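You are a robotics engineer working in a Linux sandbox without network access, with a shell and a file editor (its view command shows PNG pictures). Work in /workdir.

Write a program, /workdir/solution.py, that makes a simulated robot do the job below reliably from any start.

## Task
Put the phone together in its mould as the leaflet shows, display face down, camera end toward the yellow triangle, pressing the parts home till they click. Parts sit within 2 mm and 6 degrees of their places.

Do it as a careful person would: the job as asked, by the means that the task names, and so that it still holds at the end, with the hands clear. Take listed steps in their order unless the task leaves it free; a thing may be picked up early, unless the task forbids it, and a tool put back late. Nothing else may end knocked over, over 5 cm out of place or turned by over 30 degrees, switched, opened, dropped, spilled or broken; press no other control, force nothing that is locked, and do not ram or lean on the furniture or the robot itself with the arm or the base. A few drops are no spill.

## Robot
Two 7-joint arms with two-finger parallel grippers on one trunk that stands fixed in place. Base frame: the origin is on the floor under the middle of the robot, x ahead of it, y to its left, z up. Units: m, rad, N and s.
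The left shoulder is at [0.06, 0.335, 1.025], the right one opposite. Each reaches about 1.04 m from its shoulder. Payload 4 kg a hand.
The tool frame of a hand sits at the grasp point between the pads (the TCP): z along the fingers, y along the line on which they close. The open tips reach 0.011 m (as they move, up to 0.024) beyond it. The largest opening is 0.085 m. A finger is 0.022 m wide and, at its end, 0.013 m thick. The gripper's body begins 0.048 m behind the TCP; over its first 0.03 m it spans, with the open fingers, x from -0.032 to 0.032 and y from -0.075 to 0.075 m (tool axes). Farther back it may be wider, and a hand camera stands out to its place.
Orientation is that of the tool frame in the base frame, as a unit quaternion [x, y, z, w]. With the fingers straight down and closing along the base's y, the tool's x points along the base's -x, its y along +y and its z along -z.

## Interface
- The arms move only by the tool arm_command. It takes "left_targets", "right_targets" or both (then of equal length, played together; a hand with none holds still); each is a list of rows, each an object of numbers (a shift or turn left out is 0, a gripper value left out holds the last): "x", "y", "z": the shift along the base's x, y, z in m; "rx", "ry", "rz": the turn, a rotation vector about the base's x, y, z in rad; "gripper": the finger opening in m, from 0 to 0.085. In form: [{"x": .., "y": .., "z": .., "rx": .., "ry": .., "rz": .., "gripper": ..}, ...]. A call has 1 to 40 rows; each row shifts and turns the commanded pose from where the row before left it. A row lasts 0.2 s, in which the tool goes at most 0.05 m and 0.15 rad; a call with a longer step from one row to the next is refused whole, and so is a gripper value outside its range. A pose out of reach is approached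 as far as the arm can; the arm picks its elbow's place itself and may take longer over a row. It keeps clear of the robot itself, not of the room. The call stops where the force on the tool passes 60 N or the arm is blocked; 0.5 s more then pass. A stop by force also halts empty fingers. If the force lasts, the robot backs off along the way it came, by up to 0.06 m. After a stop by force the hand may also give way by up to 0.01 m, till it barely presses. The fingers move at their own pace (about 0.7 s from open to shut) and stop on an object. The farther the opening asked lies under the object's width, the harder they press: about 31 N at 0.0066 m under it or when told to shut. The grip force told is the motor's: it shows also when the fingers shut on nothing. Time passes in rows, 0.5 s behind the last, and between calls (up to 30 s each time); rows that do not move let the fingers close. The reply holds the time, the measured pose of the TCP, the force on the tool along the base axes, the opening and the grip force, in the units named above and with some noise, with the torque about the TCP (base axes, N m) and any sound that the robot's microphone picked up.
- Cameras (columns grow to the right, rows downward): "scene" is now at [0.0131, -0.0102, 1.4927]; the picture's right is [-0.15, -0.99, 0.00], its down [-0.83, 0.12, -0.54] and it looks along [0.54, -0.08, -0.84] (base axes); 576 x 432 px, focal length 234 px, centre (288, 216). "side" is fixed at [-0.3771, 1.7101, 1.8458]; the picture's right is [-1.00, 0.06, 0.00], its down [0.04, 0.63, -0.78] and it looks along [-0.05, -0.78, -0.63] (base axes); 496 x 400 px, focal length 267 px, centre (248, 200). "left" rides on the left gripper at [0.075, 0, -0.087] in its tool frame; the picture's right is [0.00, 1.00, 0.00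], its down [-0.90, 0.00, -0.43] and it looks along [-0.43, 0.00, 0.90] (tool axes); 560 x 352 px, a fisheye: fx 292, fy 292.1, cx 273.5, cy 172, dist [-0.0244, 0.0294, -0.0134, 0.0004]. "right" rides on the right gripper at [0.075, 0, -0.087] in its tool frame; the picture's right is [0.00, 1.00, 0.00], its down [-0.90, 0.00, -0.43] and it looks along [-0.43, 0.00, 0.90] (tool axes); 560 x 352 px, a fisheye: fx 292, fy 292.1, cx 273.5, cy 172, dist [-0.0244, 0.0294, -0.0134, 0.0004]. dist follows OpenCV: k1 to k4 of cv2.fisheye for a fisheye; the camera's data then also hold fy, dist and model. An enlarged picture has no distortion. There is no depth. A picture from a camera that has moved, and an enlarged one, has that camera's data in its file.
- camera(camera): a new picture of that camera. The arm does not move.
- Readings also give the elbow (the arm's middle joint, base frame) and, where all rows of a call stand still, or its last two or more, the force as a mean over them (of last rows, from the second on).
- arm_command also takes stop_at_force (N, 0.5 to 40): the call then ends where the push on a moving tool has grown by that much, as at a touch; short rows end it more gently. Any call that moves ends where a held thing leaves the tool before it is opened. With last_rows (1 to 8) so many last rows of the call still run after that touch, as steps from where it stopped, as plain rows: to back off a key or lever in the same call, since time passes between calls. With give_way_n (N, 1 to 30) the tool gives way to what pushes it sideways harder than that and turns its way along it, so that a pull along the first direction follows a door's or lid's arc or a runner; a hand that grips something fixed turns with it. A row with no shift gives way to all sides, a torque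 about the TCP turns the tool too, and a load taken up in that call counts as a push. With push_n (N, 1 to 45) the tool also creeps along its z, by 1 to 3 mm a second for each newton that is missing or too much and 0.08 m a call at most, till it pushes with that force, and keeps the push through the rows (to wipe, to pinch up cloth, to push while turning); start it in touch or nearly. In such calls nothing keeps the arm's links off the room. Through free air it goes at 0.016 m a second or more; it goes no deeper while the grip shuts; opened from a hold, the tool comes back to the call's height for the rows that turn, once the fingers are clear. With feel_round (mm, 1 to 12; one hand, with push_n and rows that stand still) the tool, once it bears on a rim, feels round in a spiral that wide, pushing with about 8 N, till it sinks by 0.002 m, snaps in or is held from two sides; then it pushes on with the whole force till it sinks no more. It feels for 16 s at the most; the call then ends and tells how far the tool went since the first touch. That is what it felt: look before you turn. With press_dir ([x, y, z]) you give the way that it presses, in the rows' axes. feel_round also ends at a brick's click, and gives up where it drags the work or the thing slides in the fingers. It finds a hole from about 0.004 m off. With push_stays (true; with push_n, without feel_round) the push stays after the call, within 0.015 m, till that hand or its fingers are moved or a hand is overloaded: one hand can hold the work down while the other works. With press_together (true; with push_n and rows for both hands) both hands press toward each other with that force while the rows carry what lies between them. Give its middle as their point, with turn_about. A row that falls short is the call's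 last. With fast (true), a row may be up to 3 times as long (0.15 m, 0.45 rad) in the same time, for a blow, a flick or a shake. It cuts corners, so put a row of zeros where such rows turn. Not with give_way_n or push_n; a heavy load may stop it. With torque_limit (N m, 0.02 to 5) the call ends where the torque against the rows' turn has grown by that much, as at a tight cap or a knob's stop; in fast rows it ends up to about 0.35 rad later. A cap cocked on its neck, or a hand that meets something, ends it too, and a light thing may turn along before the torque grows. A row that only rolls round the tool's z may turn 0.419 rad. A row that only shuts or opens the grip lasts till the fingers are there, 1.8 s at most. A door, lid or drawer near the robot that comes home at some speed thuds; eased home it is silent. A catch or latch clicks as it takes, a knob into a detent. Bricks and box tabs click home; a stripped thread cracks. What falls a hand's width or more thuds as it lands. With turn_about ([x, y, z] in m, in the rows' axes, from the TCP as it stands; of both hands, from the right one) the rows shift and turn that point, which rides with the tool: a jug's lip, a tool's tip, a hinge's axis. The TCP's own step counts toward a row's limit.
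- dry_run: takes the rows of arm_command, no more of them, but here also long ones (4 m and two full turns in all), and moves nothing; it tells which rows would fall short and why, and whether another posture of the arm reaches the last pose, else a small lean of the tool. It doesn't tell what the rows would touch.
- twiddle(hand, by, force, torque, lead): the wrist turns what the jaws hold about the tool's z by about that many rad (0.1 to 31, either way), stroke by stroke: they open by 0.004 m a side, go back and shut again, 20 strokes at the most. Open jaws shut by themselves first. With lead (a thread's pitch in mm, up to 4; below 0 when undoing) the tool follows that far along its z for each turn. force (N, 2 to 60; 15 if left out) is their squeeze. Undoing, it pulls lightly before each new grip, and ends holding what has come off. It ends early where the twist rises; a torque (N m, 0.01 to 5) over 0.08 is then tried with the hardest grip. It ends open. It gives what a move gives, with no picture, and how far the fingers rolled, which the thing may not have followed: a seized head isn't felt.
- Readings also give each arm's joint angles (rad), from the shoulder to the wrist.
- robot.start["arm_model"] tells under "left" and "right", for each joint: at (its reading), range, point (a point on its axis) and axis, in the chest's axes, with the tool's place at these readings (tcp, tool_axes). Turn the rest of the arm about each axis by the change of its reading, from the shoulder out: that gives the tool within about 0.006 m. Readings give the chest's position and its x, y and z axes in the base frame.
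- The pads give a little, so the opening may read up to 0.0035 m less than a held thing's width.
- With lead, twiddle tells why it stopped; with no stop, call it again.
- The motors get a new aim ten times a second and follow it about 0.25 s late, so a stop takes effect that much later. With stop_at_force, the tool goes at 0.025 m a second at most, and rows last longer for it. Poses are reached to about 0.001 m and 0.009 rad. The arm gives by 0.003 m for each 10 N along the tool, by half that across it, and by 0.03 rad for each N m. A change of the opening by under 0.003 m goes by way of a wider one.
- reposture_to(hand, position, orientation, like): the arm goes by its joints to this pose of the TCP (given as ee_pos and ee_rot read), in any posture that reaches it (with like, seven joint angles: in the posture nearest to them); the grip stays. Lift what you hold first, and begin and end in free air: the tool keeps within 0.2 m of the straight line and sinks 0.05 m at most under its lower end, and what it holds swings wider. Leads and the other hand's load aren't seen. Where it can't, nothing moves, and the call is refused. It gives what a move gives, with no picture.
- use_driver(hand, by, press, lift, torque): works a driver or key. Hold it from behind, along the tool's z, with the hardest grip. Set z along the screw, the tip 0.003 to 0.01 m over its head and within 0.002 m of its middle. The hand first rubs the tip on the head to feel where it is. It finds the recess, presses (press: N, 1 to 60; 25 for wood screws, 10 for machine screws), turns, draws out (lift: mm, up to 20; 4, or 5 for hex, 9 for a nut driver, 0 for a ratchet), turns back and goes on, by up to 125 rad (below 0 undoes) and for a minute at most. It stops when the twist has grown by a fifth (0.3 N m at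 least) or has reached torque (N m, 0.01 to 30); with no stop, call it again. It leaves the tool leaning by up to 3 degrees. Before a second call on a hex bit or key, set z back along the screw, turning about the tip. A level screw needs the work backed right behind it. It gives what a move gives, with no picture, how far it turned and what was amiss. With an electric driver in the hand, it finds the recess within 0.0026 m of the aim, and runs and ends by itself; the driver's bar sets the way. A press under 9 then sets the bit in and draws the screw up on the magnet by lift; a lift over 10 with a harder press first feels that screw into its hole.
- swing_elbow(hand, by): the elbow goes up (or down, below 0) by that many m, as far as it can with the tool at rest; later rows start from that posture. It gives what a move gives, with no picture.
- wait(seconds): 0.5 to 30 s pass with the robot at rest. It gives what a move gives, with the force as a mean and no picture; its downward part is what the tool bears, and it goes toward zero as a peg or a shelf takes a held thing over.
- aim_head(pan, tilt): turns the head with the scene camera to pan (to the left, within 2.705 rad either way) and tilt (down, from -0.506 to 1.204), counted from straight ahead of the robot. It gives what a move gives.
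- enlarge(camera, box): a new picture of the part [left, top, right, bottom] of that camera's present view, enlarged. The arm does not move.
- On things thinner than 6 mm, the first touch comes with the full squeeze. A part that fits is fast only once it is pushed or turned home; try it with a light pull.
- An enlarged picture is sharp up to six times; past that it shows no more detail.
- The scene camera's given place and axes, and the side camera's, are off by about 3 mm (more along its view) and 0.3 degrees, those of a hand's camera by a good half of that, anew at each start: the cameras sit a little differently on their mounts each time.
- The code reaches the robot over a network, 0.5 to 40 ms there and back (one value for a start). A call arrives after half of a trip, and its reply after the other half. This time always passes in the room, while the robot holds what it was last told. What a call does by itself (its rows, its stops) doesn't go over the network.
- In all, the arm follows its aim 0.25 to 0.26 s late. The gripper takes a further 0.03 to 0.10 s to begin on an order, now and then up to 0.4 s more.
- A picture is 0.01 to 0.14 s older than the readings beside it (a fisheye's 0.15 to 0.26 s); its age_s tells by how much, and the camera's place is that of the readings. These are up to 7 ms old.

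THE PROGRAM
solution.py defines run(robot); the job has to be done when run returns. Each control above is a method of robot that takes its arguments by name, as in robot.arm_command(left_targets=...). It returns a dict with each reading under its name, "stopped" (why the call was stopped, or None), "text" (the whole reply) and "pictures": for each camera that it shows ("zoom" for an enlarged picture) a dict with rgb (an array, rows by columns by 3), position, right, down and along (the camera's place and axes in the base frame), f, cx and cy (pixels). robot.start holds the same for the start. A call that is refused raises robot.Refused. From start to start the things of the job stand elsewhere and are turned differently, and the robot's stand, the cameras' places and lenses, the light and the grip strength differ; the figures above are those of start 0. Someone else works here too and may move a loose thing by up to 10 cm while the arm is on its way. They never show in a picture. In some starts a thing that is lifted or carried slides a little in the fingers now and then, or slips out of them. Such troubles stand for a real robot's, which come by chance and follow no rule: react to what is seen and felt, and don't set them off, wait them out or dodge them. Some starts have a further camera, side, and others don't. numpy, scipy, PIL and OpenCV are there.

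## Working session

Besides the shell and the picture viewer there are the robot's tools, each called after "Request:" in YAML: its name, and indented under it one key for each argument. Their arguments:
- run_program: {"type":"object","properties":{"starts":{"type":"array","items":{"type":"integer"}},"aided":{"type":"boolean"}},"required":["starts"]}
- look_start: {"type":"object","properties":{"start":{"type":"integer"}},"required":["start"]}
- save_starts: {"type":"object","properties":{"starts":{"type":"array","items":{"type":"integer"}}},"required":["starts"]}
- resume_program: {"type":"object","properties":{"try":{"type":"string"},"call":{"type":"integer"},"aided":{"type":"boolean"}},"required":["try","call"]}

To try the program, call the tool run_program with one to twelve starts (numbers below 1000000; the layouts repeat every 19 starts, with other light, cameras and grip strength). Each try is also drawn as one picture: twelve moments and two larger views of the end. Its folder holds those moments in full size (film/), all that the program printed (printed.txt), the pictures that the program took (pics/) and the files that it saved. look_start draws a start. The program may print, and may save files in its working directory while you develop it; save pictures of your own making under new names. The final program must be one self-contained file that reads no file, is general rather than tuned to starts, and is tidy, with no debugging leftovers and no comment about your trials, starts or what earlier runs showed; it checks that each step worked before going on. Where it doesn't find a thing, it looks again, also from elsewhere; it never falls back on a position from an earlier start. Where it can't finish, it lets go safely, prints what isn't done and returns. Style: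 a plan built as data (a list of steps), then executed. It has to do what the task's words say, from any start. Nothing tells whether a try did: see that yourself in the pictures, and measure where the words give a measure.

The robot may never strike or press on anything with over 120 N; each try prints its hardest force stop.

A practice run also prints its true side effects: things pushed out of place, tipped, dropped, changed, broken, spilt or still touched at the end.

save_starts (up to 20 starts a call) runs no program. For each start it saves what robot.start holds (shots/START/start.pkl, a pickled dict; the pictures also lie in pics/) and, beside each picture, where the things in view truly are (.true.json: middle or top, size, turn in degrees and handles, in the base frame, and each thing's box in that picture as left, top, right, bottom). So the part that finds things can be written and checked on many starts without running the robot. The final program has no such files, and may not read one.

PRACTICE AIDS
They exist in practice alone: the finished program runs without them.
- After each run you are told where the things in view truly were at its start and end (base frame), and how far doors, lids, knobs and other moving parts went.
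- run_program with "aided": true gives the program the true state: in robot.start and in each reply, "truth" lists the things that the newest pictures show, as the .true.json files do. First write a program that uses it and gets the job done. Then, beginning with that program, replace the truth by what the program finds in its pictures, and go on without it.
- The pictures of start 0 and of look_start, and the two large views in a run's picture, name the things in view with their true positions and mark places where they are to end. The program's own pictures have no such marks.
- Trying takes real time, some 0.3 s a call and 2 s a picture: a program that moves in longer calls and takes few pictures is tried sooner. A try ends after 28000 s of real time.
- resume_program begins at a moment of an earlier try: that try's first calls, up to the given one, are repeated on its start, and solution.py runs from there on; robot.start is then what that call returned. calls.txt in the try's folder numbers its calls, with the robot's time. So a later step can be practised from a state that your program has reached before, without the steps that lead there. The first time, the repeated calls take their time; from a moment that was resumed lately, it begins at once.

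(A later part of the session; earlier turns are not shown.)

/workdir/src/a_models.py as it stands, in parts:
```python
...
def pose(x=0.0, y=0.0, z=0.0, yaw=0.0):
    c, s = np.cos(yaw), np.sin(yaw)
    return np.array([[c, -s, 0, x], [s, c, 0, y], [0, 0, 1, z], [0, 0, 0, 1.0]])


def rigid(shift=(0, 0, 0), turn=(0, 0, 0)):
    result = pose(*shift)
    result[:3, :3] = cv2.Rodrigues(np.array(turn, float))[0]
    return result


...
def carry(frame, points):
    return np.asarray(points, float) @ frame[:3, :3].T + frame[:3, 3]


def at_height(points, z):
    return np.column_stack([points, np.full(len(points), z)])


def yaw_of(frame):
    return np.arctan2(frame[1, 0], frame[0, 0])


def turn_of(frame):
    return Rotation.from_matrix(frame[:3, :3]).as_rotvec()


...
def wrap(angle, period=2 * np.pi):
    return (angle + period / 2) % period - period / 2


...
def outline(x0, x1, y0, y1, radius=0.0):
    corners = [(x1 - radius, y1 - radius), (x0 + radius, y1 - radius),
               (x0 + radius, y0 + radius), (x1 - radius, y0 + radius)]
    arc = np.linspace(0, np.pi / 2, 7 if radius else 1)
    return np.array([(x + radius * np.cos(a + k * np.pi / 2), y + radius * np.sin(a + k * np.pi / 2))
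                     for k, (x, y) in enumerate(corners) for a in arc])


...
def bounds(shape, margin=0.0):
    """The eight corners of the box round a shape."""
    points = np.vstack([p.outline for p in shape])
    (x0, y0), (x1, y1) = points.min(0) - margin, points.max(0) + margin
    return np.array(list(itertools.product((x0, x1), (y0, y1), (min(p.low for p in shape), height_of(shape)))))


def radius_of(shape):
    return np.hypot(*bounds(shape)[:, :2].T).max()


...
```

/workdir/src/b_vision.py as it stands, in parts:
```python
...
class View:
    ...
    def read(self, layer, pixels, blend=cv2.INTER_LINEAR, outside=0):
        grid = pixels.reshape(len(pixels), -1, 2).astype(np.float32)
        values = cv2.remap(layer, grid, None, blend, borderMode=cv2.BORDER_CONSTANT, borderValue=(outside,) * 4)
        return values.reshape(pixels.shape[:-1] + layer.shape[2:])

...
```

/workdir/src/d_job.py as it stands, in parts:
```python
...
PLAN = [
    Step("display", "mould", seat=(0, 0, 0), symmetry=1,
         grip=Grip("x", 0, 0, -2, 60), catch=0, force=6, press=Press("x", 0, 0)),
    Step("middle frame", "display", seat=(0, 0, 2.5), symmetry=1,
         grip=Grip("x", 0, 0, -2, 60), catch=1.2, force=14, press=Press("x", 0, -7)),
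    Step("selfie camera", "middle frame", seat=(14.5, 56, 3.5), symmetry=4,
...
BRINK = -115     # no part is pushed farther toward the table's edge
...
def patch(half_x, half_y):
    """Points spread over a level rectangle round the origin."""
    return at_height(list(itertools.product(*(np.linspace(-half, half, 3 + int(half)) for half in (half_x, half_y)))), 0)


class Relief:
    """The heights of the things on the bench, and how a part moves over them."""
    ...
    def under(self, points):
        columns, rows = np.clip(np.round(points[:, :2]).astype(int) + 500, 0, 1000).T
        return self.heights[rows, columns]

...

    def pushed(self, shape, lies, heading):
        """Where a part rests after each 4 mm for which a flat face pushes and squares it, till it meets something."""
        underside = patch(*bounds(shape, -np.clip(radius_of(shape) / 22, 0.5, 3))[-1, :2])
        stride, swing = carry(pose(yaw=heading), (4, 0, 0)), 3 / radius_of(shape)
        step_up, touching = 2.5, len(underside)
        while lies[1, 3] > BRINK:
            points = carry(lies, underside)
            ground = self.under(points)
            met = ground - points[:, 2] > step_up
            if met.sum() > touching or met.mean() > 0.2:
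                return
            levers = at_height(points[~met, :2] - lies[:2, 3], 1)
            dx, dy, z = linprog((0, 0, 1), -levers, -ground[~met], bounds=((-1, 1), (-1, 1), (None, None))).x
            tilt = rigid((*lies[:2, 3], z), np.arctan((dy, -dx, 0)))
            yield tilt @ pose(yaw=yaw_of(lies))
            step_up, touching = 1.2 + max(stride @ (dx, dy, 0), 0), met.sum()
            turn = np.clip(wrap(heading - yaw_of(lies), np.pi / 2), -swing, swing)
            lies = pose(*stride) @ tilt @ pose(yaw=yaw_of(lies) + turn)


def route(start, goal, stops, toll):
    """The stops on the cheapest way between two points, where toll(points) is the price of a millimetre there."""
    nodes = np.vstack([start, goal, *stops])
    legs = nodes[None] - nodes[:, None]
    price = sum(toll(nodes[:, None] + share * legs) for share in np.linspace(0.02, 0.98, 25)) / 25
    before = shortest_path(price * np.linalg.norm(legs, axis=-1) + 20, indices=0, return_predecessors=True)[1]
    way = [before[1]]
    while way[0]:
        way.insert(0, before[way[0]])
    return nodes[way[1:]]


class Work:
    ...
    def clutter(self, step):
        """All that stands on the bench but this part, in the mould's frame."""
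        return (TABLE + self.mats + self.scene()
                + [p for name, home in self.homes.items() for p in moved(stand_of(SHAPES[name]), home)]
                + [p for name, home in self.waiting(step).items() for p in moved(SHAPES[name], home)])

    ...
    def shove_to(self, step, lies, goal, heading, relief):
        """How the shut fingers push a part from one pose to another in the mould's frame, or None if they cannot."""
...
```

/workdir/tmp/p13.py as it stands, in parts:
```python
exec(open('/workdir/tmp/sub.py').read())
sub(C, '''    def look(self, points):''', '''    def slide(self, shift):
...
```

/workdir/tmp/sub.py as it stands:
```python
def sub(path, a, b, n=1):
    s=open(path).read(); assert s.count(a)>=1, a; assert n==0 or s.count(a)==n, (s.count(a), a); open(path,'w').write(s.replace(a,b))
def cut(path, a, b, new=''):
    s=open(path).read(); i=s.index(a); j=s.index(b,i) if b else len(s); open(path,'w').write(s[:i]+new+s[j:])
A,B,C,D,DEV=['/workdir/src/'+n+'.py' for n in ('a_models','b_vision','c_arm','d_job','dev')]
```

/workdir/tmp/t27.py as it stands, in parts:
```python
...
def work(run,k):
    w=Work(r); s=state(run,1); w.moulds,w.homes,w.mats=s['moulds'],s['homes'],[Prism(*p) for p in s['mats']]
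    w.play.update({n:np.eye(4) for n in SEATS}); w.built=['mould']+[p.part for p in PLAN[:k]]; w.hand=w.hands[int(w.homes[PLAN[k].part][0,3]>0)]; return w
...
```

```bash
cd /workdir && cat src/a_models.py && cat src/c_arm.py
```

```text
"""Assemble the phone in its mould, following the leaflet.

Lengths are millimetres and poses are 4 x 4 matrices; metres appear only in the calls to the robot.
A part's own frame has its origin in the middle of its underside and y toward the phone's camera end.
The mould's frame has its origin on the middle of the red bed and y toward the yellow triangle.
"""
import itertools
from collections import namedtuple
from contextlib import suppress

import cv2
import numpy as np
from scipy.optimize import least_squares, linprog
from scipy.sparse.csgraph import shortest_path
from scipy.spatial.transform import Rotation

# ------------------------------------------------------------------ poses


def pose(x=0.0, y=0.0, z=0.0, yaw=0.0):
    c, s = np.cos(yaw), np.sin(yaw)
    return np.array([[c, -s, 0, x], [s, c, 0, y], [0, 0, 1, z], [0, 0, 0, 1.0]])


def rigid(shift=(0, 0, 0), turn=(0, 0, 0)):
    result = pose(*shift)
    result[:3, :3] = cv2.Rodrigues(np.array(turn, float))[0]
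    return result


def inverse(frame):
    return np.linalg.inv(frame)


def carry(frame, points):
    return np.asarray(points, float) @ frame[:3, :3].T + frame[:3, 3]


def at_height(points, z):
    return np.column_stack([points, np.full(len(points), z)])


def yaw_of(frame):
    return np.arctan2(frame[1, 0], frame[0, 0])


def turn_of(frame):
    return Rotation.from_matrix(frame[:3, :3]).as_rotvec()


def tilt_of(frame):
    return np.arccos(np.clip(frame[2, 2], -1, 1))


def wrap(angle, period=2 * np.pi):
    return (angle + period / 2) % period - period / 2


def levelled(frame):
    return pose(*frame[:3, 3], yaw_of(frame))


# ------------------------------------------------------------------ what the things look like

METAL, STEEL, FLOOR, RIM = (170, 170, 165), (140, 142, 142), (98, 100, 104), (70, 72, 76)
BLACK, CHARCOAL, GLASS, WHITE = (36, 36, 37), (78, 82, 88), (34, 38, 62), (205, 210, 215)
ORANGE, COPPER, GOLD, YELLOW = (205, 132, 38), (175, 112, 58), (170, 138, 52), (225, 190, 38)
RED, BED, BLUE, NAVY = (170, 52, 48), (165, 62, 58), (40, 78, 150), (36, 72, 125)
GREEN, TEAL, SHADE, PRINT = (42, 102, 70), (48, 106, 106), (16, 32, 40), (140, 145, 165)
MAT, WOOD = (92, 132, 162), (185, 146, 100)
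MIRROR = (165, 165, 160)     # bare metal, which may look lighter or darker than what lies beside it

Prism = namedtuple("Prism", "outline low high colour sharp")


def outline(x0, x1, y0, y1, radius=0.0):
    corners = [(x1 - radius, y1 - radius), (x0 + radius, y1 - radius),
               (x0 + radius, y0 + radius), (x1 - radius, y0 + radius)]
    arc = np.linspace(0, np.pi / 2, 7 if radius else 1)
    return np.array([(x + radius * np.cos(a + k * np.pi / 2), y + radius * np.sin(a + k * np.pi / 2))
                     for k, (x, y) in enumerate(corners) for a in arc])


def box(x0, x1, y0, y1, low, high, colour, radius=0.0, sharp=True):
    """A block with rounded corners; sharp is false for a blur of print that has no edge to measure."""
    return [Prism(outline(x0, x1, y0, y1, radius), low, high, colour, sharp)]


def slab(width, length, high, colour, radius=0.0):
    return box(-width / 2, width / 2, -length / 2, length / 2, 0, high, colour, radius)


def disc(x, y, radius, low, high, colour):
    arc = np.linspace(0, 2 * np.pi, 24, endpoint=False)
    return [Prism(np.column_stack([x + radius * np.cos(arc), y + radius * np.sin(arc)]), low, high, colour, True)]


def fence(x, y, width, length, wall, low, high, colour, radius):
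    outer, inner = (outline(x - width / 2 + d, x + width / 2 - d, y - length / 2 + d, y + length / 2 - d, radius - d)
                    for d in (0, wall))
    return [Prism(np.array([outer[k - 1], outer[k], inner[k], inner[k - 1]]), low, high, colour, True)
            for k in range(len(outer))]


def camera_module(side, high, colour, barrel, lens):
    return (slab(side, side, high, colour) + disc(0, 0, barrel, high, high + 0.9, BLACK)
            + disc(0, 0, lens, high + 0.9, high + 1, GLASS))


def moved(shape, frame):
    """A shape as it stands at a level pose."""
    return [p._replace(outline=carry(frame, at_height(p.outline, 0))[:, :2],
                       low=p.low + frame[2, 3], high=p.high + frame[2, 3]) for p in shape]


def tumbled(shape, turn):
    """A shape as it rests on the ground after a turn onto its back or onto a side."""
    corners = carry(turn, bounds(shape))
    rest = pose(*-corners.mean(0)[:2], -corners[:, 2].min()) @ turn
    solids = [carry(rest, np.vstack([at_height(p.outline, z) for z in (p.low, p.high)])).round(2) for p in shape]
    return [p._replace(outline=cv2.convexHull(np.float32(solid[:, :2]))[:, 0].astype(float),
                       low=solid[:, 2].min(), high=solid[:, 2].max()) for p, solid in zip(shape, solids)]


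def ribs(*lines):
    return [p for line in lines for p in box(*line, 1, 2.4, BLACK)]


def screws(radius, low, high, *places):
    return [p for x, y in places for p in disc(x, y, radius, low, high, METAL)]


def guides():
    return [p for sx, sy in itertools.product((-1, 1), repeat=2) for x, y in (((31, 37.5), (48.5, 64.5)),
                                                                             ((14.5, 37.5), (65, 71.5)))
            for p in box(*sorted(np.multiply(x, sx)), *sorted(np.multiply(y, sy)), -10.8, 5, STEEL, sharp=False)]


SHAPES = {
    "mould": box(-49.5, 49.5, -85, 93, -18, -10.8, METAL, sharp=False) + guides()
    + [p._replace(sharp=False) for p in screws(4, -10.8, -7.8, *itertools.product((-43, 43), (-79, 87)))]
    + box(-20, 20, -62, 62, -10.8, -0.9, STEEL, sharp=False) + box(-19.9, 19.9, -62, 62, -0.9, 0, BED)
    + [Prism(np.array([(-12, 74.1), (12, 74.1), (0, 91.1)]), -10.8, 5, YELLOW, True)],
    "display": slab(60, 128, 1.8, BLACK, 8) + box(-29.5, 29.5, -63.5, 63.5, 1.8, 2, METAL, 7.5)
    + box(-19, -9, -14, 48.3, 2, 2.05, BLACK) + box(-18, -10, 16, 28.5, 2.05, 2.1, WHITE)
    + box(-19, -9, -22, -14, 2, 2.1, ORANGE) + box(-22, 12.4, 48.3, 61.3, 2, 2.1, ORANGE)
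    + box(-5.7, 10.3, 50, 55.5, 2.1, 2.15, TEAL),
    "middle frame": slab(60, 128, 0.99, RIM, 8) + box(-27.5, 27.5, -61.5, 61.5, 0.99, 1, FLOOR, 5.5)
    + box(-17, 17, -30, 15, 1, 1.05, COPPER) + fence(0, 0, 57.4, 125.4, 1.2, 1, 3, BLACK, 6.7)
    + ribs((-27.5, 27.5, 49.5, 50.5), (-27.5, 27.5, 23, 24), (-27.5, 27.5, -38.8, -37.8),
           (-9, -8, 50.5, 61.5), (8, 9, 50.5, 61.5), (20, 21, 50.5, 61.5),
           (-23.5, -22.5, -37.8, 23), (22.5, 23.5, -37.8, 23), (17.1, 27.5, -50.2, -49.2),
           (-22.7, -21.7, -61.5, -38.8), (-2.7, -1.7, -61.5, -38.8), (16.1, 17.1, -61.5, -38.8))
    + screws(1.1, 1, 1.3, (-24, 54), (-18, 56), (-25, -46), (21.5, -55)),
    "earpiece": slab(15, 10, 4, METAL) + box(-5.5, 5.5, -2.5, 2.5, 4, 4.15, RED, 2),
    "selfie camera": camera_module(10, 3.5, ORANGE, 3.8, 2),
    "main board": slab(54, 24.6, 0.8, GREEN) + box(4.1, 26.1, -4.4, 11.3, 0.8, 2.3, METAL)
    + fence(-18.8, 2.2, 15.2, 15.2, 0.7, 0.8, 1.9, METAL, 1) + fence(-4.9, 2.2, 12.2, 12.2, 0.7, 0.8, 1.9, METAL, 1)
    + box(4.4, 15.4, -10.9, -6.9, 0.8, 1.7, BLACK),
    "board cover": slab(23, 16.4, 2.4, BLACK, 1.3) + box(-10.6, 0, -7.3, 7.3, 2.4, 2.6, METAL)
    + screws(1.1, 2.4, 2.8, (8.5, -5.2), (8.5, 5.2)),
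    "wide camera": camera_module(9.8, 3, BLUE, 3.75, 1.9),
    "main camera": camera_module(12.8, 3.5, METAL, 4.9, 2.6),
    "vibration motor": disc(0, 0, 4.6, 0, 3.9, GOLD) + disc(0, 0, 3, 3.9, 4.2, BLACK),
    "charging board": slab(16.8, 21.5, 0.8, NAVY) + box(-2.9, 8.1, 5.3, 9.3, 0.8, 1.8, BLACK)
    + box(-4.4, 4.4, -10.9, -3.8, 0.8, 3.6, METAL, 0.8),
    "loudspeaker": slab(18, 21.4, 4.5, BLACK) + box(-7, 7, -0.9, 9, 4.5, 4.7, METAL)
    + box(-6, 6, -10.75, -7.5, 4.5, 4.6, CHARCOAL),
    "port cover": box(-8.2, -5.2, -6.5, 6.5, 0, 3.2, MIRROR) + box(5.2, 8.2, -6.5, 6.5, 0, 3.2, MIRROR)
    + box(-8.2, 8.2, -6.5, 6.5, 3.2, 4.1, MIRROR, 1) + screws(1.2, 4.1, 4.3, (-6, 0), (6, 0)),
    "battery": box(-22, 22, -30, 24.5, 0, 4.4, WHITE) + box(-22, 22, 24.5, 30, 0, 4.5, ORANGE)
    + box(-16, 16, 13, 18, 4.4, 4.45, PRINT, sharp=False) + box(-10.5, 10.5, -24, -15.5, 4.4, 4.45, STEEL, sharp=False),
    "link cable": box(-5.2, 5.2, -37.4, -33.4, 0, 2.9, METAL) + box(-5.2, 5.2, 33.4, 37.4, 0, 2.9, METAL)
    + box(-5.5, 5.5, -37.5, 22.3, 2.9, 3.4, BLACK) + box(-5.5, 5.5, 22.3, 37.6, 2.9, 3, BLACK, sharp=False)
    + box(-5.5, 5.5, 22.3, 37.6, 3, 3.4, ORANGE),
    "back": slab(60, 128, 6.9, TEAL, 8) + box(-25.6, 1.3, 32, 45.8, 6.9, 6.95, SHADE),
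    "lens cover": slab(31, 18, 2.4, BLACK, 4.5) + disc(-6.4, 0, 6, 2.4, 2.7, METAL) + disc(-6.4, 0, 5, 2.7, 2.8, GLASS)
    + disc(7.4, 0, 4, 2.4, 2.7, METAL) + disc(7.4, 0, 3, 2.7, 2.8, GLASS),
}


def bounds(shape, margin=0.0):
    """The eight corners of the box round a shape."""
    points = np.vstack([p.outline for p in shape])
    (x0, y0), (x1, y1) = points.min(0) - margin, points.max(0) + margin
    return np.array(list(itertools.product((x0, x1), (y0, y1), (min(p.low for p in shape), height_of(shape)))))


def radius_of(shape):
    return np.hypot(*bounds(shape)[:, :2].T).max()


def height_of(shape):
    return max(p.high for p in shape)


def is_glossy(shape):
    """Whether it is the teal back, which shows glare and whose edges stand out little from the mat."""
    return shape[0].colour == TEAL


def highest(shape, footprint):
    """The top of what a shape has under a convex footprint."""
    footprint = cv2.convexHull(np.float32(footprint[:, :2]))
    if cv2.contourArea(footprint) < 0.05:
        return -np.inf
    return max((p.high for p in shape if cv2.intersectConvexConvex(np.float32(p.outline), footprint)[0] > 0.05),
               default=-np.inf)


def stand_of(shape):
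    """The block that a part waits on, a little too wide."""
    half = bounds(shape)[-1, :2]
    x, y = half * np.where(half < half.max(), 0.55, 0.7) + 0.7
    underside = min(p.low for p in shape if cv2.pointPolygonTest(np.float32(p.outline), (0, 0), False) > 0)
    return box(-x, x, -y, y, -8, underside, MAT)


def mat_of(homes):
    """The mat that carries the stands of these parts, given by name with their poses."""
    frame = homes[max(homes, key=lambda name: radius_of(SHAPES[name]))]
    corners = np.vstack([carry(inverse(frame) @ home, bounds(SHAPES[name])) for name, home in homes.items()])
    x, y = (corners[:, 0].min() + corners[:, 0].max()) / 2, corners[:, 1].min() - 8
    return moved(box(x - 86, x + 86, y, y + 300, -13, -8, MAT), frame)


def flanks_of(shape):
    """Points along the edges of a shape."""
    return np.vstack([at_height(np.linspace(start, end, int(4 * np.hypot(*(end - start))) + 2), z)
                      for p in shape
                      for start, end in zip(p.outline, np.roll(p.outline, 1, 0)) for z in (p.low, p.high)])

# ------------------------------------------------------------------ the hands

DOWNWARD = np.array([[0, -1, 0, 0], [-1, 0, 0, 0], [0, 0, -1, 0], [0, 0, 0, 1.0]])
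MOUNT = pose(75, 0, -87.3) @ rigid(turn=(0, -0.4447, 0)) @ pose(yaw=np.pi / 2)
POSTURE = np.array([0.3, 0.56, -0.8, 1.48, 0.4, 1.3, 2.5])
PARKING = np.array([410, 410, 980])
PAD_WIDTH, PAD_DEPTH = 22, 8
BODY_DEPTH, BODY_BACK = 14, 6    # a finger is this thick from that far behind its tip
FINGER = ((11, (0, 8), 0), (12, (0, 18), 8), (20, (14, 60), 16))    # half width, span from the pad's face, from the tip
LEANS = sorted(np.arange(-50, 51) / 100, key=abs)


class Trouble(Exception):
    """A step did not work and may be tried again."""


def tip_reach(opening):
    """How far the fingertips stand beyond the tool's origin."""
    return np.sqrt(56.2 ** 2 - (opening / 2 - 6) ** 2) - 31.8


def upright(frame, opening):
    """The tool's pose for which the fingertips, closing along a frame's x, stand on its origin."""
    return frame @ pose(z=tip_reach(opening)) @ DOWNWARD


def raised(frame, height):
    return pose(z=height) @ frame


def camera_pose(picture):
    frame = pose(*np.multiply(picture["position"], 1000))
    frame[:3, :3] = Rotation.from_matrix(np.column_stack([picture[k] for k in ("right", "down", "along")])).as_matrix()
    return frame


def as_row(shift=(0, 0, 0), turn=(0, 0, 0), opening=None):
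    row = dict(zip(("x", "y", "z", "rx", "ry", "rz"), map(float, (*np.divide(shift, 1000), *turn))))
    return row if opening is None else {**row, "gripper": float(np.clip(opening, 0, 85)) / 1000}


class Hand:
    """One arm with its gripper and camera."""

    def __init__(self, robot, name):
        self.robot, self.name, self.side = robot, name, 1 if name == "left" else -1
        self.readings, self.lens = robot.start, robot.start["pictures"][name]
        self.mount, self.clicks, self.pops = MOUNT, 0, 0
        self.mid_heading = self.side * np.radians(95)
        model = robot.start["arm_model"][name]
        shoulder, elbow, wrist, tcp = np.array(model["point"][1::2] + [model["tcp"]]) * 1000
        self.shoulder = shoulder + np.multiply(robot.start["chest position"], 1000)
        self.span = np.linalg.norm(elbow - shoulder) + np.linalg.norm(wrist - elbow) - 6
        self.wrist = (0, 0, -np.linalg.norm(tcp - wrist))

    def reading(self, key):
        return np.array(self.readings[f"{self.name}_{key}"], float)

    @property
    def tool(self):
        frame = pose(*self.reading("ee_pos") * 1000)
        frame[:3, :3] = Rotation.from_quat(self.reading("ee_rot")).as_matrix()
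        return frame

    @property
    def opening(self):
        return float(self.reading("grip_width")) * 1000

    @property
    def push(self):
        return self.reading("ft_force")[2]

    @property
    def holds(self):
        return self.reading("finger_force") > 4 and self.opening > 3

    @property
    def rubs(self):
        return np.hypot(*self.reading("ft_force")[:2]) > 3.5

    @property
    def tips(self):
        return carry(self.tool, (0, 0, tip_reach(self.opening)))

    def heading(self, tool):
        """A tool's turn about the vertical, counted within the range of this wrist."""
        return self.mid_heading + wrap(np.arctan2(-tool[0, 1], tool[1, 1]) - self.mid_heading)

    def reaches(self, tool):
        return (np.linalg.norm(carry(tool, self.wrist) - self.shoulder) < self.span
                and abs(self.heading(tool) - self.mid_heading) < np.radians(158))

    def reachable(self, tool, pivot):
        """Lean a pose about a point till the arm reaches it."""
        axis = np.cross((0, 0, 1), pivot - self.shoulder)
        for lean in LEANS:
            leaning = rigid(pivot, lean * axis / np.linalg.norm(axis)) @ pose(*-pivot) @ tool
            if self.reaches(leaning):
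                return leaning
        raise Trouble("the arm does not reach there")

    def is_at(self, target):
        shift, turn = self.miss(target)
        return np.linalg.norm(shift) < 12 and np.linalg.norm(turn) < 0.1

    def note(self, readings):
        """Keep a reply and count the catches heard taking or letting go."""
        self.readings = readings
        heard = " ".join(line for line in readings["text"].splitlines() if line.startswith("heard"))
        self.clicks += heard.count("snap") + heard.count("click")
        self.pops += heard.count("pop")

    def send(self, rows, **options):
        """Play rows. Gives whether they ran to their end."""
        try:
            self.note(self.robot.arm_command(**{self.name + "_targets": rows}, **options))
        except self.robot.Refused as refusal:
            raise Trouble(f"a move was refused: {refusal}") from refusal
        stopped = self.readings["stopped"]
        if stopped and "left the tool" in stopped:
            raise Trouble("it slipped out of the fingers")
        return not stopped

    def rest(self):
        self.note(self.robot.wait(seconds=0.5))

    def grip(self, opening):
        self.send([as_row(opening=opening)])

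    def rows_to(self, target, stride, opening=None):
        tool = self.tool
        shift, swing = target[:3, 3] - tool[:3, 3], self.heading(target) - self.heading(tool)
        lean = turn_of(target @ inverse(pose(yaw=swing) @ tool))
        steps = max(np.linalg.norm(shift) / stride, (abs(swing) + np.linalg.norm(lean)) / 0.14, 1)
        count = int(min(40, np.ceil(steps)))
        leans = [carry(pose(yaw=swing * (k + 0.5) / count - swing), lean / count) for k in range(count)]
        return [as_row(shift / count, turn + (0, 0, swing / count), opening) for turn in leans]

    def move(self, target, opening=None, stride=45):
        if abs(self.heading(target) - self.heading(self.tool)) > 4:
            self.move(self.tool @ pose(yaw=np.sign(self.heading(self.tool) - self.heading(target)) * 2))
        if not self.send(self.rows_to(target, stride, opening)):
            raise Trouble("the arm was stopped on its way")

    def feel(self, target, stride, force=4):
        """Move slowly till the target or a touch. Gives whether it got there."""
        return self.send(self.rows_to(target, stride), stop_at_force=force)

    def travel(self, target, level, opening=None, stride=45):
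        """Rise till the tips are at `level`, cross over and come down on the target."""
        if self.tips[2] < level - 3:
            self.move(raised(self.tool, level - self.tips[2]), stride=10)
        short = max(level - carry(target, (0, 0, tip_reach(0)))[2], 0)
        self.move(raised(target, short), opening, stride)
        if not self.is_at(raised(target, short)):
            self.unwind()
            self.move(raised(target, short + 80), opening, stride)
            self.move(raised(target, short), opening, 10)
        if not self.is_at(raised(target, short)):
            raise Trouble("the arm does not reach there")
        if short > 3:
            self.feel(target, 4)

    def aim(self, point, heading, lean, distance, level):
        """Go where the camera looks at a point, leaning that far from the vertical."""
        camera = pose(*point, heading) @ DOWNWARD @ rigid(turn=(0, -lean, 0)) @ pose(z=-distance, yaw=np.pi / 2)
        self.travel(self.reachable(camera @ inverse(MOUNT), point), level, 85)

    def miss(self, target):
        """The shift and the turn that would bring the fingertips to a target."""
        point = (0, 0, tip_reach(self.opening))
        return carry(target, point) - carry(self.tool, point), turn_of(target @ inverse(self.tool))

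    def settle(self, target, within, twist):
        """The arm ignores tiny steps, so hop and come down anew till it lands on the target.

        Gives how far above the target something held it up, or 0.
        """
        clicks = self.clicks
        for attempt in range(30):
            shift, turn = self.miss(target)
            ease, gain, blocked = 1 + attempt / 20, max(1 / (attempt + 1.3), 0.25), self.push > 2.5
            lined_up = np.abs(shift[:2]).max() < within * ease and abs(turn[2]) < twist * ease
            if self.clicks > clicks or self.rubs or lined_up and (blocked or abs(shift[2]) < 0.35 * ease):
                break
            rock = 0.012 * self.tool[:3, 0]
            self.send([as_row((*gain * shift[:2], 1.6 + (0.4 if blocked else gain * shift[2])), gain * turn + rock),
                       as_row((0, 0, -1.6), -rock), as_row()])
        return max(-shift[2], 0) * blocked

    def bear(self, force, depth, step):
        """Push straight down, holding the line, till that force or that depth. A click spares the rest of the force."""
        line, clicks = self.tool, self.clicks
        while self.push < (force if self.clicks == clicks else 3.5) and self.miss(line)[0][2] < depth:
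            shift, turn = self.miss(line)
            self.send([as_row((*0.6 * shift[:2], -step), 0.3 * turn), as_row(), as_row()])

    def drag(self, shift):
        """Go sideways without a hop, by that shift at least."""
        start, length = self.tips, np.linalg.norm(shift)
        for _ in range(int(length) + 3):
            left = length - (self.tips - start) @ shift / length
            if left > 0.15:
                self.send([as_row(shift / length * np.clip(left, 0.7, 1.5)), as_row(), as_row()])

    def slide(self, shift):
        """Go along the ground by that shift, just touching it, unless something resists."""
        self.bear(1.5, 2, 1.1)
        start, count = self.tool, int(np.linalg.norm(shift) / 3) + 1
        for share in np.arange(1, count + 1) / count:
            self.send([as_row(self.miss(pose(*share * shift) @ start)[0] * (0.5, 0.5, 0))] * 2, push_n=1.5)
            if np.hypot(*self.reading("ft_force")[:2]) > 7:
                break

    def look(self, points):
        """An enlarged picture that takes in these points."""
        self.rest()
        tool = self.tool
        seen = carry(inverse(tool @ self.mount), points)
        off = np.hypot(seen[:, 0], seen[:, 1])[:, None] + 1e-9
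        pixels = self.lens["f"] * np.arctan2(off, seen[:, 2:]) * seen[:, :2] / off + (self.lens["cx"], self.lens["cy"])
        size = np.array(self.lens["rgb"].shape[1::-1])
        half = int(np.clip(np.ptp(pixels, axis=0).max() / 2 + 4, 47, size.min() / 2 - 1))
        middle = np.clip((pixels.min(0) + pixels.max(0)) / 2, half, size - half).astype(int)
        reply = self.robot.enlarge(camera=self.name, box=[int(v) for v in (*(middle - half), *(middle + half))])
        view = View(reply["pictures"]["zoom"], tool @ self.mount, tool)
        for sign, (half_width, gaps, back) in itertools.product((-1, 1), FINGER):
            view.hide(list(itertools.product((-half_width, half_width), sign * np.add(gaps, self.opening / 2),
                                             tip_reach(self.opening) - np.array([back, back + 42]))), tool)
        return view

    def park(self):
        """Rise and go aside, out of the other hand's way."""
        self.move(raised(self.tool, np.clip(PARKING[2] - self.tips[2], 0, 80)), stride=10)
        self.move(upright(pose(*PARKING * (1, self.side, 1), 0.6 * self.side - np.pi / 2), 0))

    def unwind(self):
        """Park in the posture from which the arm can follow the hand all over its side of the bench."""
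        self.park()
        like = POSTURE * (self.side, 1, 1, 1, 1, 1, 1)
        like[6] -= self.side * self.heading(self.tool)
        with suppress(self.robot.Refused):
            self.note(self.robot.reposture_to(hand=self.name, position=self.reading("ee_pos").tolist(),
                                              orientation=self.reading("ee_rot").tolist(), like=like.tolist()))
```

```bash
cd /workdir && cat tmp/lv.py && cat > tmp/t28.py <<'EOF'
import sys
sys.argv=['x','0']
exec(open('/workdir/tmp/t27.py').read())
w=work('051_start35',1); st=PLAN[1]
print({k:(v[:2,3].round(),round(np.degrees(yaw_of(v)),1)) for k,v in w.homes.items() if v[0,3]<0})
print([ (p.outline.round()) for p in w.mats])
lies=rigid((-62.59,-18.76,-2.93),np.radians((-0.48,-18.52,-2.53))); rel=Relief(w.clutter(st))
for heading in np.append(np.arange(12) * np.pi / 6, yaw_of(lies) + np.arange(4) * np.pi / 2):
    if abs(wrap(heading - yaw_of(lies), np.pi / 2)) * radius_of(st.shape) > 15: continue
    G=list(itertools.islice(rel.pushed(st.shape,lies,heading),25))
    print(round(np.degrees(heading)),len(G))
    for k,g in enumerate(G):
        if k in (0,1,2,3,5,8,12,16,20,24): print('   ',k,g[:3,3].round(),np.degrees(turn_of(g)).round(), w.shove_to(st,lies,g,heading,rel) is not None)
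H=rel.heights[500-150:500+150,500-220:500+60][::-1]
im=cv2.applyColorMap(np.uint8(np.clip((H+19)*10,0,255)),cv2.COLORMAP_JET); im=cv2.resize(im,None,fx=3,fy=3,interpolation=0)
P=carry(lies,bounds(st.shape))[[0,2,6,4],:2]; cv2.polylines(im,[np.int32(np.c_[(P[:,0]+220)*3,(150-P[:,1])*3])],True,(255,255,255),1)
cv2.imwrite('/workdir/tmp/m.png',im)
EOF
rm -f tmp/m.png; python3 tmp/t28.py
```

```text
import sys,pickle,glob,time
exec(''.join(open(f'/workdir/src/{n}.py').read() for n in ('a_models','b_vision','c_arm','d_job')))
np.set_printoptions(precision=2,suppress=True,linewidth=200)
_t=open('/workdir/tmp/tv.py').read(); exec(_t[_t.index('def overlay'):_t.index('ALIAS')])
def rundir(r): return glob.glob(f'/workdir/runs/{str(r).zfill(3)}*')[0]
def views(r): return {m['call']:m for m in pickle.load(open(rundir(r)+'/views.pkl','rb'))}
def state(r,k): return pickle.load(open(rundir(r)+f'/state{k}.pkl','rb'))
def load(r,m,mount=None):
    rgb=cv2.imread(rundir(r)+f"/v{m['call']:04d}.png")[:,:,::-1]
    v=View(dict(rgb=rgb,f=m['f'],cx=m['cx'],cy=m['cy']),m['camera'] if mount is None else m['tool']@mount,m['tool']); v.rgb=rgb; v.meta=m
    if m['tool'] is not None:
        for sign,(hw,near,far,back) in itertools.product((-1,1),((11,0,8,0),(12,0,18,8),(20,14,60,16))):
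            v.hide(list(itertools.product((-hw,hw),sign*(m['w']/2+np.array([near,far])),tip_reach(m['w'])-np.array([back,back+42]))),m['tool'])
    return v
def ortho(v,frame,z,box,ppm,grid=True,gain=1):
    xs=np.arange(box[0],box[1],1/ppm); ys=np.arange(box[3],box[2],-1/ppm)
    P=np.stack(np.broadcast_arrays(xs[None],ys[:,None],z),-1); px=v.project(P,frame).astype(np.float32)
    im=cv2.remap(np.ascontiguousarray(v.rgb[:,:,::-1]),px,None,cv2.INTER_CUBIC); im=np.clip(im*float(gain),0,255).astype(np.uint8)
    if grid:
        for x in range(int(np.ceil(box[0])),int(box[1])+1):
            u=int(round((x-box[0])*ppm)); cv2.line(im,(u,0),(u,10 if x%5==0 else 4),(0,255,255))
            if x%5==0: cv2.putText(im,str(x),(u-8,22),0,0.4,(0,255,255))
        for y in range(int(np.ceil(box[2])),int(box[3])+1):
            u=int(round((box[3]-y)*ppm)); cv2.line(im,(0,u),(10 if y%5==0 else 4,u),(0,255,255))
            if y%5==0: cv2.putText(im,str(y),(12,u+4),0,0.4,(0,255,255))
    return im
{'display': (array([-206.,  -31.]), np.float64(0.7)), 'middle frame': (array([-115.,  -30.]), np.float64(0.9)), 'main board': (array([-208.,   78.]), np.float64(1.3)), 'board cover': (array([-118.,   80.]), np.float64(1.3)), 'battery': (array([-209.,  152.]), np.float64(1.1)), 'link cable': (array([-119.,  153.]), np.float64(0.9))}
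[array([[ -78.,  199.],
       [-250.,  196.],
       [-245., -104.],
       [ -73., -101.]]), array([[ 237.,  190.],
       [  65.,  196.],
       [  54., -104.],
       [ 226., -110.]])]
0 1
    0 [-63. -19. -10.] [-1. -3. -3.] False
90 1
    0 [-63. -19. -10.] [-1. -3. -3.] True
180 2
    0 [-63. -19. -10.] [-1. -3. -3.] False
    1 [-67. -19. -10.] [-1. -3. -0.] False
270 1
    0 [-63. -19. -10.] [-1. -3. -3.] True
-3 1
    0 [-63. -19. -10.] [-1. -3. -3.] False
87 1
    0 [-63. -19. -10.] [-1. -3. -3.] True
177 2
    0 [-63. -19. -10.] [-1. -3. -3.] False
    1 [-67. -19. -10.] [-1. -3. -3.] False
267 1
    0 [-63. -19. -10.] [-1. -3. -3.] True
```

View /workdir/tmp/m.png

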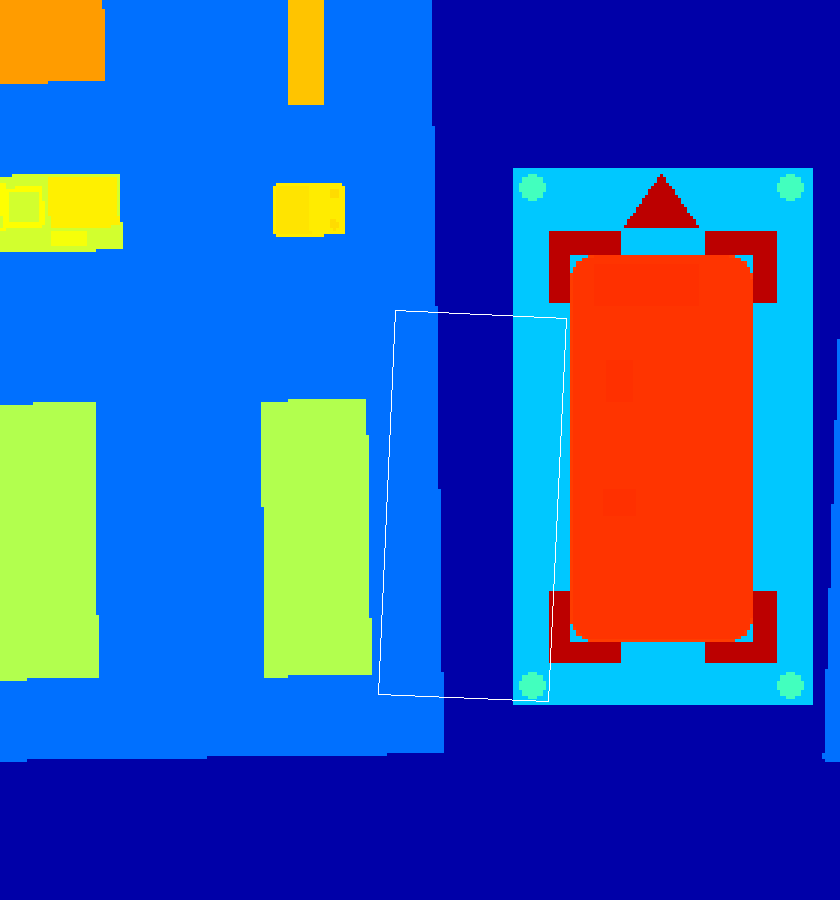

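```bash
cd /workdir && grep -n -A400 "== 1 middle" runs/051_start35/log.txt | grep -E "FOUND|WAYS|^[0-9]+-middle|MAKE|grip\(|settle" | cut -c1-260 | head -60
```

```text
193-  [192] find(8): FOUND roll 0.0 spin 0.0 [-115.9   -29.58   -5.  ] [ 0.   -0.    0.87]
194-  [192] ways(0): WAYS 4.2 b5.0 x [ 0  0 -2 60  0  5] tilt 0.00 | 3.0 b5.0 x [-0.  0. -2. 60.  0.  5.] tilt 0.00 | 3.0 b5.0 x [-0. -3. -2. 60.  0.  5.] tilt 0.00
195-  [196] settle(1): 0.0 miss [-0.39  0.32 -0.2 ] [-4. -0.  4.] tips [-115.57  -29.19   -4.8 ] w=67.7 gf=0.0 F=[-0.7  0.3  0.1]
196-  [197] grip(1): tips [-115.48  -29.19   -6.62] w=59.9 gf=20.7 F=[ 0.5  0.5 -0.3]
201-middle frame: it slipped out of the fingers
229-  [223] find(18): FOUND roll 0.0 spin 0.0 [-62.59 -18.76  -2.93] [ -0.48 -18.52  -2.53]
230-  [223] ways(0): WAYS -1.8 b0.0 x [ 0  0 -2 60  0  5] tilt 0.32 | -3.0 b0.0 x [ 0. -0. -2. 60.  0.  5.] tilt 0.32 | -3.0 b0.0 x [ -0.16   0.   -11.54  57.21   0.     5.  ] tilt 0.00
231-  [223] make_room(0): MAKE ROOM False
232-  [227] settle(1): 0.0 miss [-0.34 -0.19 -0.32] [ 2. -1.  1.] tips [-62.58 -18.42   8.67] w=65.3 gf=0.1 F=[-0.2  0.2  0.2]
233-  [228] grip(1): tips [-62.87 -18.56   6.67] w=56.4 gf=0.1 F=[-0.2 -0.2  0.5]
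234-  [229] grip(1): tips [-63.2  -18.94   7.77] w=61.0 gf=0.1 F=[-0.2 -0.6 -0.9]
235-middle frame: the fingers did not close on it
263-  [251] find(19): FOUND roll 0.0 spin 0.0 [-62.92 -18.81  -3.31] [ -0.48 -18.28  -2.66]
264-  [251] ways(0): WAYS -2.6 b0.0 x [ 0  0 -2 60  0  5] tilt 0.32 | -3.0 b0.0 x [ -0.16   0.   -11.42  57.29   0.     5.  ] tilt 0.00 | -3.0 b0.0 x [ -0.16  -3.   -11.42  57.29   0.     5.  ] tilt 0.00
265-  [251] make_room(0): MAKE ROOM False
266-  [256] settle(2): 0.0 miss [ 0.36 -0.13  0.18] [-4.  0. -2.] tips [-62.83 -19.19   7.98] w=65.2 gf=0.0 F=[-0.6  0.5 -0.8]
267-  [257] grip(1): tips [-62.66 -19.12   6.43] w=56.2 gf=0.1 F=[ 0.4 -0.6 -0.3]
268-  [258] grip(1): tips [-63.31 -19.09   8.43] w=65.0 gf=0.1 F=[ 0.1 -0.6  0.1]
269-  [262] settle(4): 0.0 miss [-0.43 -0.2   0.17] [-2.  1.  2.] tips [-62.88 -18.4    7.94] w=65.0 gf=0.2 F=[1.  0.6 0. ]
270-  [263] grip(1): tips [-62.4  -18.33   6.53] w=56.7 gf=0.3 F=[-0.2  0.3  1.9]
271-  [264] grip(1): tips [-62.97 -18.9    8.29] w=65.6 gf=0.1 F=[-0.2 -1.2  0.1]
272-  [264] settle(0): 0.0 miss [ 0.07 -0.23 -0.02] [-4.  1.  2.] tips [-62.97 -18.9    8.29] w=65.6 gf=0.1 F=[-0.2 -1.2  0.1]
273-  [265] grip(1): tips [-62.37 -18.79   6.45] w=56.3 gf=0.1 F=[0.  0.3 1.2]
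274-  [266] grip(1): tips [-62.75 -18.81   7.63] w=61.7 gf=0.1 F=[ 0.2  0.1 -0.2]
275-middle frame: the fingers did not close on it
303-  [287] find(18): FOUND roll 0.0 spin 0.0 [-63.33 -18.9   -2.92] [ -0.71 -18.3   -3.19]
304-  [287] ways(0): WAYS -3.0 b0.0 x [ -0.16   0.   -11.45  57.29   0.     5.  ] tilt 0.00 | -3.0 b0.0 x [ -0.16  -3.   -11.44  57.29   0.     5.  ] tilt 0.00 | -3.0 b0.0 x [ -0.15   3.   -11.46  57.29   0.     5.  ] tilt 0.00
305-  [287] make_room(0): MAKE ROOM False
306-  [296] settle(6): 0.0 miss [ 0.03 -0.27 -0.08] [-2.  0.  1.] tips [-63.76 -18.92   2.41] w=62.1 gf=0.1 F=[0.3 0.1 2.5]
307-  [297] grip(1): tips [-63.82 -19.26  -0.75] w=53.3 gf=0.3 F=[ 0.1 -0.5 -0.1]
308-  [298] grip(1): tips [-63.82 -18.92   2.13] w=62.2 gf=0.6 F=[-0.4  0.1  0.5]
309-  [298] settle(0): 0.0 miss [ 0.03 -0.34  0.22] [0. 0. 1.] tips [-63.82 -18.92   2.13] w=62.2 gf=0.6 F=[-0.4  0.1  0.5]
310-  [299] grip(1): tips [-63.78 -19.02   0.45] w=53.8 gf=0.5 F=[-0.2 -1.  -0.1]
311-  [300] grip(1): tips [-64.08 -18.82   1.03] w=59.7 gf=0.0 F=[0.4 0.6 1.3]
312-middle frame: the fingers did not close on it
340-  [321] find(18): FOUND roll 0.0 spin 0.0 [-66.04 -18.14  -9.74] [-0.28 -4.64 -2.2 ]
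341-  [321] ways(0): WAYS -3.4 b0.0 x [-0.04  6.   -4.48 59.89  0.    5.  ] tilt 0.00 | -3.4 b0.0 x [-0.04 -9.   -4.43 59.89  0.    5.  ] tilt 0.00 | -3.4 b0.0 x [-0.04  9.   -4.49 59.89  0.    5.  ] tilt 0.00
342-  [321] make_room(0): MAKE ROOM False
343-  [326] settle(2): 0.0 miss [0.28 0.02 0.23] [0. 0. 2.] tips [-65.83 -12.42   2.31] w=65.2 gf=0.3 F=[-0.3  0.3  0.8]
344-  [327] grip(1): tips [-65.83 -12.42   0.33] w=56.6 gf=0.1 F=[0.8 0.8 0.3]
345-  [328] grip(1): tips [-66.09 -12.29   1.24] w=61.4 gf=0.0 F=[-0.1  0.4  1.8]
346-middle frame: the fingers did not close on it
374-  [349] find(18): FOUND roll 0.0 spin 0.0 [-66.   -18.05  -9.96] [-0.12 -4.5  -2.25]
375-  [349] ways(0): WAYS -3.7 b0.0 x [-0.04 -9.   -4.35 59.89  0.    5.  ] tilt 0.00 | -3.8 b0.0 x [ -0.04 -12.    -4.35  59.89   0.     5.  ] tilt 0.00 | -3.8 b0.0 x [ -0.04 -15.    -4.35  59.89   0.     5.  ] tilt 0.00
376-  [349] make_room(0): MAKE ROOM False
377-  [359] settle(7): 0.0 miss [ 0.24 -0.02 -0.27] [ 0.  2. -3.] tips [-66.41 -27.29   2.92] w=65.6 gf=0.4 F=[ 0.7  0.  -0.3]
378-  [360] grip(1): tips [-66.41 -27.24   0.93] w=56.6 gf=0.4 F=[-0.6  0.   0.2]
379-  [361] grip(1): tips [-66.47 -26.95   1.81] w=61.7 gf=0.1 F=[-0.3  0.   0.2]
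380-middle frame: the fingers did not close on it
408-  [382] find(18): FOUND roll 0.0 spin 0.0 [-65.99 -18.11  -9.7 ] [-0.21 -4.42 -2.28]
409-  [382] ways(0): WAYS -4.1 b0.0 x [-0.    0.   -2.   60.    0.72  5.  ] tilt 0.72 | -4.1 b0.0 x [-0.    0.   -2.   60.   -0.72  5.  ] tilt 0.73 | -4.1 b0.0 x [-0.04  0.   -4.33 59.9   0.72  5.  ] tilt 0.72
410-  [382] make_room(0): MAKE ROOM False
411-  [387] settle(2): 0.0 miss [-0.43 -0.17  0.03] [-0.  6. -2.] tips [-66.35 -10.27   7.31] w=65.3 gf=0.1 F=[-0.5  0.2  0.7]
412-  [388] grip(1): tips [-66.15  -8.85   5.9 ] w=56.4 gf=0.2 F=[-0.4  0.6  1.2]
413-  [389] grip(1): tips [-66.19  -9.65   6.89] w=61.0 gf=0.1 F=[-0.2  0.   0.5]
414-middle frame: the fingers did not close on it
442-  [410] find(18): FOUND roll 0.0 spin 0.0 [-65.9  -18.02  -9.78] [-0.22 -4.48 -2.18]
443-  [410] ways(0): WAYS -4.1 b0.0 x [ 0.    0.   -2.   60.   -0.72  5.  ] tilt 0.73 | -4.1 b0.0 x [-0.04  0.   -4.37 59.9  -0.72  5.  ] tilt 0.72 | -4.1 b0.0 x [-0.04 -3.   -4.36 59.9  -0.72  5.  ] tilt 0.72
444-  [410] make_room(0): MAKE ROOM False
445-  [416] settle(3): 0.0 miss [ 0.35  0.1  -0.04] [ 5.  2. -0.] tips [-66.56 -25.74   7.36] w=65.2 gf=0.1 F=[ 0.1 -0.4  0.4]
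```

```bash
cd /workdir && cat > tmp/p55.py <<'EOF'
exec(open('/workdir/tmp/sub.py').read())
cut(D,'    def pushed(self, shape, lies, heading):','def route(','''    def pushed(self, shape, lies, heading):
        """Where a part rests after each 4 mm for which a flat face pushes and squares it, till it meets something."""
        underside = patch(*bounds(shape, -0.5)[-1, :2])
        inner = (np.abs(underside) <= bounds(shape, -np.clip(radius_of(shape) / 20, 0.4, 3.5))[-1]).all(1)
        stride, swing = carry(pose(yaw=heading), (4, 0, 0)), 3 / radius_of(shape)
        step_up, touching = 2.5, len(underside)
        while lies[1, 3] > BRINK:
            points = carry(lies, underside)
            ground = self.under(points)
            met = ground - points[:, 2] > step_up
            if met[inner].sum() > touching or met.mean() > 0.2:
                return
            levers = at_height(points[~met, :2] - lies[:2, 3], 1)
            dx, dy, z = linprog((0, 0, 1), -levers, -ground[~met], bounds=((-1, 1), (-1, 1), (None, None))).x
            tilt = rigid((*lies[:2, 3], z), np.arctan((dy, -dx, 0)))
            yield tilt @ pose(yaw=yaw_of(lies))
            step_up, touching = 1.2 + max(stride @ (dx, dy, 0), 0), met[inner].sum()
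            turn = np.clip(wrap(heading - yaw_of(lies), np.pi / 2), -swing, swing)
            lies = pose(*stride) @ tilt @ pose(yaw=yaw_of(lies) + turn)


''')
sub(D,'''    return at_height(list(itertools.product(*(np.linspace(-half, half, 3 + int(half)) for half in (half_x, half_y)))), 0)''',
'''    lines = [np.linspace(-half, half, 3 + int(half)) for half in (half_x, half_y)]
    return at_height(list(itertools.product(*lines)), 0)''')
EOF
python3 tmp/p55.py; python3 tmp/t28.py | tail -n +9; python3 tmp/t27.py
```

```text
0 25
    0 [-63. -19.  -4.] [ -0. -18.  -3.] False
    1 [-59. -19.  -3.] [ -0. -20.   0.] False
    2 [-55. -19.  -2.] [ -0. -21.   0.] False
    3 [-51. -19.  -1.] [ -0. -24.   0.] False
    5 [-43. -19.  -0.] [ -4. -27.   1.] False
    8 [-31. -19.   4.] [-2. -0.  2.] False
    12 [-15. -19.   4.] [-2.  1. -0.] False
    16 [  1. -19.   4.] [-2. -0. -0.] False
    20 [ 17. -19.   4.] [-1. -1.  0.] False
    24 [ 33. -19.   4.] [-2.  0.  0.] False
90 25
    0 [-63. -19.  -4.] [ -0. -18.  -3.] True
    1 [-63. -15.  -4.] [ -0. -18.   0.] True
    2 [-63. -11.  -4.] [ -0. -18.   0.] True
    3 [-63.  -7.  -4.] [ -0. -18.   0.] True
    5 [-63.   1.  -4.] [ -0. -18.   0.] True
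    8 [-63.  13.  -4.] [ -0. -18.   0.] True
    12 [-63.  29.  -4.] [  0. -18.   0.] True
    16 [-63.  45.  -4.] [ -0. -18.   0.] True
    20 [-63.  61.  -4.] [ -0. -18.   0.] True
    24 [-63.  77.  -4.] [ -0. -18.   0.] True
180 3
    0 [-63. -19.  -4.] [ -0. -18.  -3.] True
    1 [-67. -19. -10.] [-1. -3.  0.] False
    2 [-71. -19. -10.] [-1. -2.  0.] False
270 25
    0 [-63. -19.  -4.] [ -0. -18.  -3.] True
    1 [-63. -23.  -4.] [ -0. -18.   0.] True
    2 [-63. -27.  -4.] [ -0. -18.   0.] True
    3 [-63. -31.  -4.] [ -0. -18.   0.] True
    5 [-63. -39.  -4.] [ -0. -18.   0.] True
    8 [-63. -51.  -4.] [ -0. -18.   0.] True
    12 [-63. -67.  -4.] [  0. -18.  -0.] True
    16 [-63. -83.  -4.] [  0. -18.  -0.] True
    20 [-63. -99.  -5.] [  5. -16.  -1.] True
    24 [ -63. -115.   -6.] [  4. -16.  -1.] True
-3 25
    0 [-63. -19.  -4.] [ -0. -18.  -3.] False
    1 [-59. -19.  -3.] [ -0. -20.  -3.] False
    2 [-55. -19.  -2.] [ -1. -21.  -3.] False
    3 [-51. -19.  -1.] [ -1. -23.  -2.] False
    5 [-43. -20.  -1.] [ -4. -28.  -2.] False
    8 [-31. -20.   4.] [-2.  0. -2.] False
    12 [-15. -21.   4.] [-1.  1. -3.] False
    16 [  1. -22.   4.] [-2. -0. -3.] False
    20 [ 17. -22.   4.] [-2. -1. -3.] False
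    24 [ 33. -23.   4.] [-2.  0. -3.] False
87 25
    0 [-63. -19.  -4.] [ -0. -18.  -3.] True
    1 [-62. -15.  -4.] [ -0. -18.  -3.] True
    2 [-62. -11.  -3.] [  0. -18.  -3.] True
    3 [-62.  -7.  -3.] [  0. -18.  -3.] True
    5 [-62.   1.  -3.] [ -0. -20.  -3.] True
    8 [-61.  13.  -3.] [ -0. -20.  -3.] True
    12 [-60.  29.  -3.] [ -0. -20.  -3.] True
    16 [-60.  45.  -3.] [ -0. -20.  -3.] True
    20 [-59.  61.  -3.] [ -0. -20.  -3.] True
    24 [-58.  77.  -3.] [ -0. -20.  -3.] True
177 2
    0 [-63. -19.  -4.] [ -0. -18.  -3.] True
    1 [-67. -19. -10.] [-1. -3. -3.] False
267 25
    0 [-63. -19.  -4.] [ -0. -18.  -3.] True
    1 [-63. -23.  -4.] [ -0. -18.  -3.] True
    2 [-63. -27.  -4.] [ -0. -18.  -3.] True
    3 [-63. -31.  -4.] [ -0. -18.  -3.] True
    5 [-63. -39.  -4.] [ -0. -18.  -3.] True
    8 [-64. -51.  -4.] [ -0. -18.  -3.] True
    12 [-65. -67.  -4.] [ -0. -18.  -3.] True
    16 [-65. -83.  -4.] [ -0. -18.  -3.] True
    20 [-66. -99.  -5.] [  5. -15.  -3.] True
    24 [ -67. -115.   -6.] [  4. -15.  -3.] True
[-63. -19.  -3.] [ -0. -19.  -3.] way -1.8 b0.0 | n28 2.6 shift [ -4. -82.] tipz 0.3 graze 0 -> [-66. -99.  -5.] tilt 16 x y-0 b4.4 t0.00 49s 
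[-66. -18. -10.] [-0. -5. -2.] way -1.8 b0.0 | n18 3.7 shift [ -0. -99.] tipz -10.9 graze 0 -> [ -66. -114.  -11.] tilt 6 x y0 b5.0 t0.10 24s 
```

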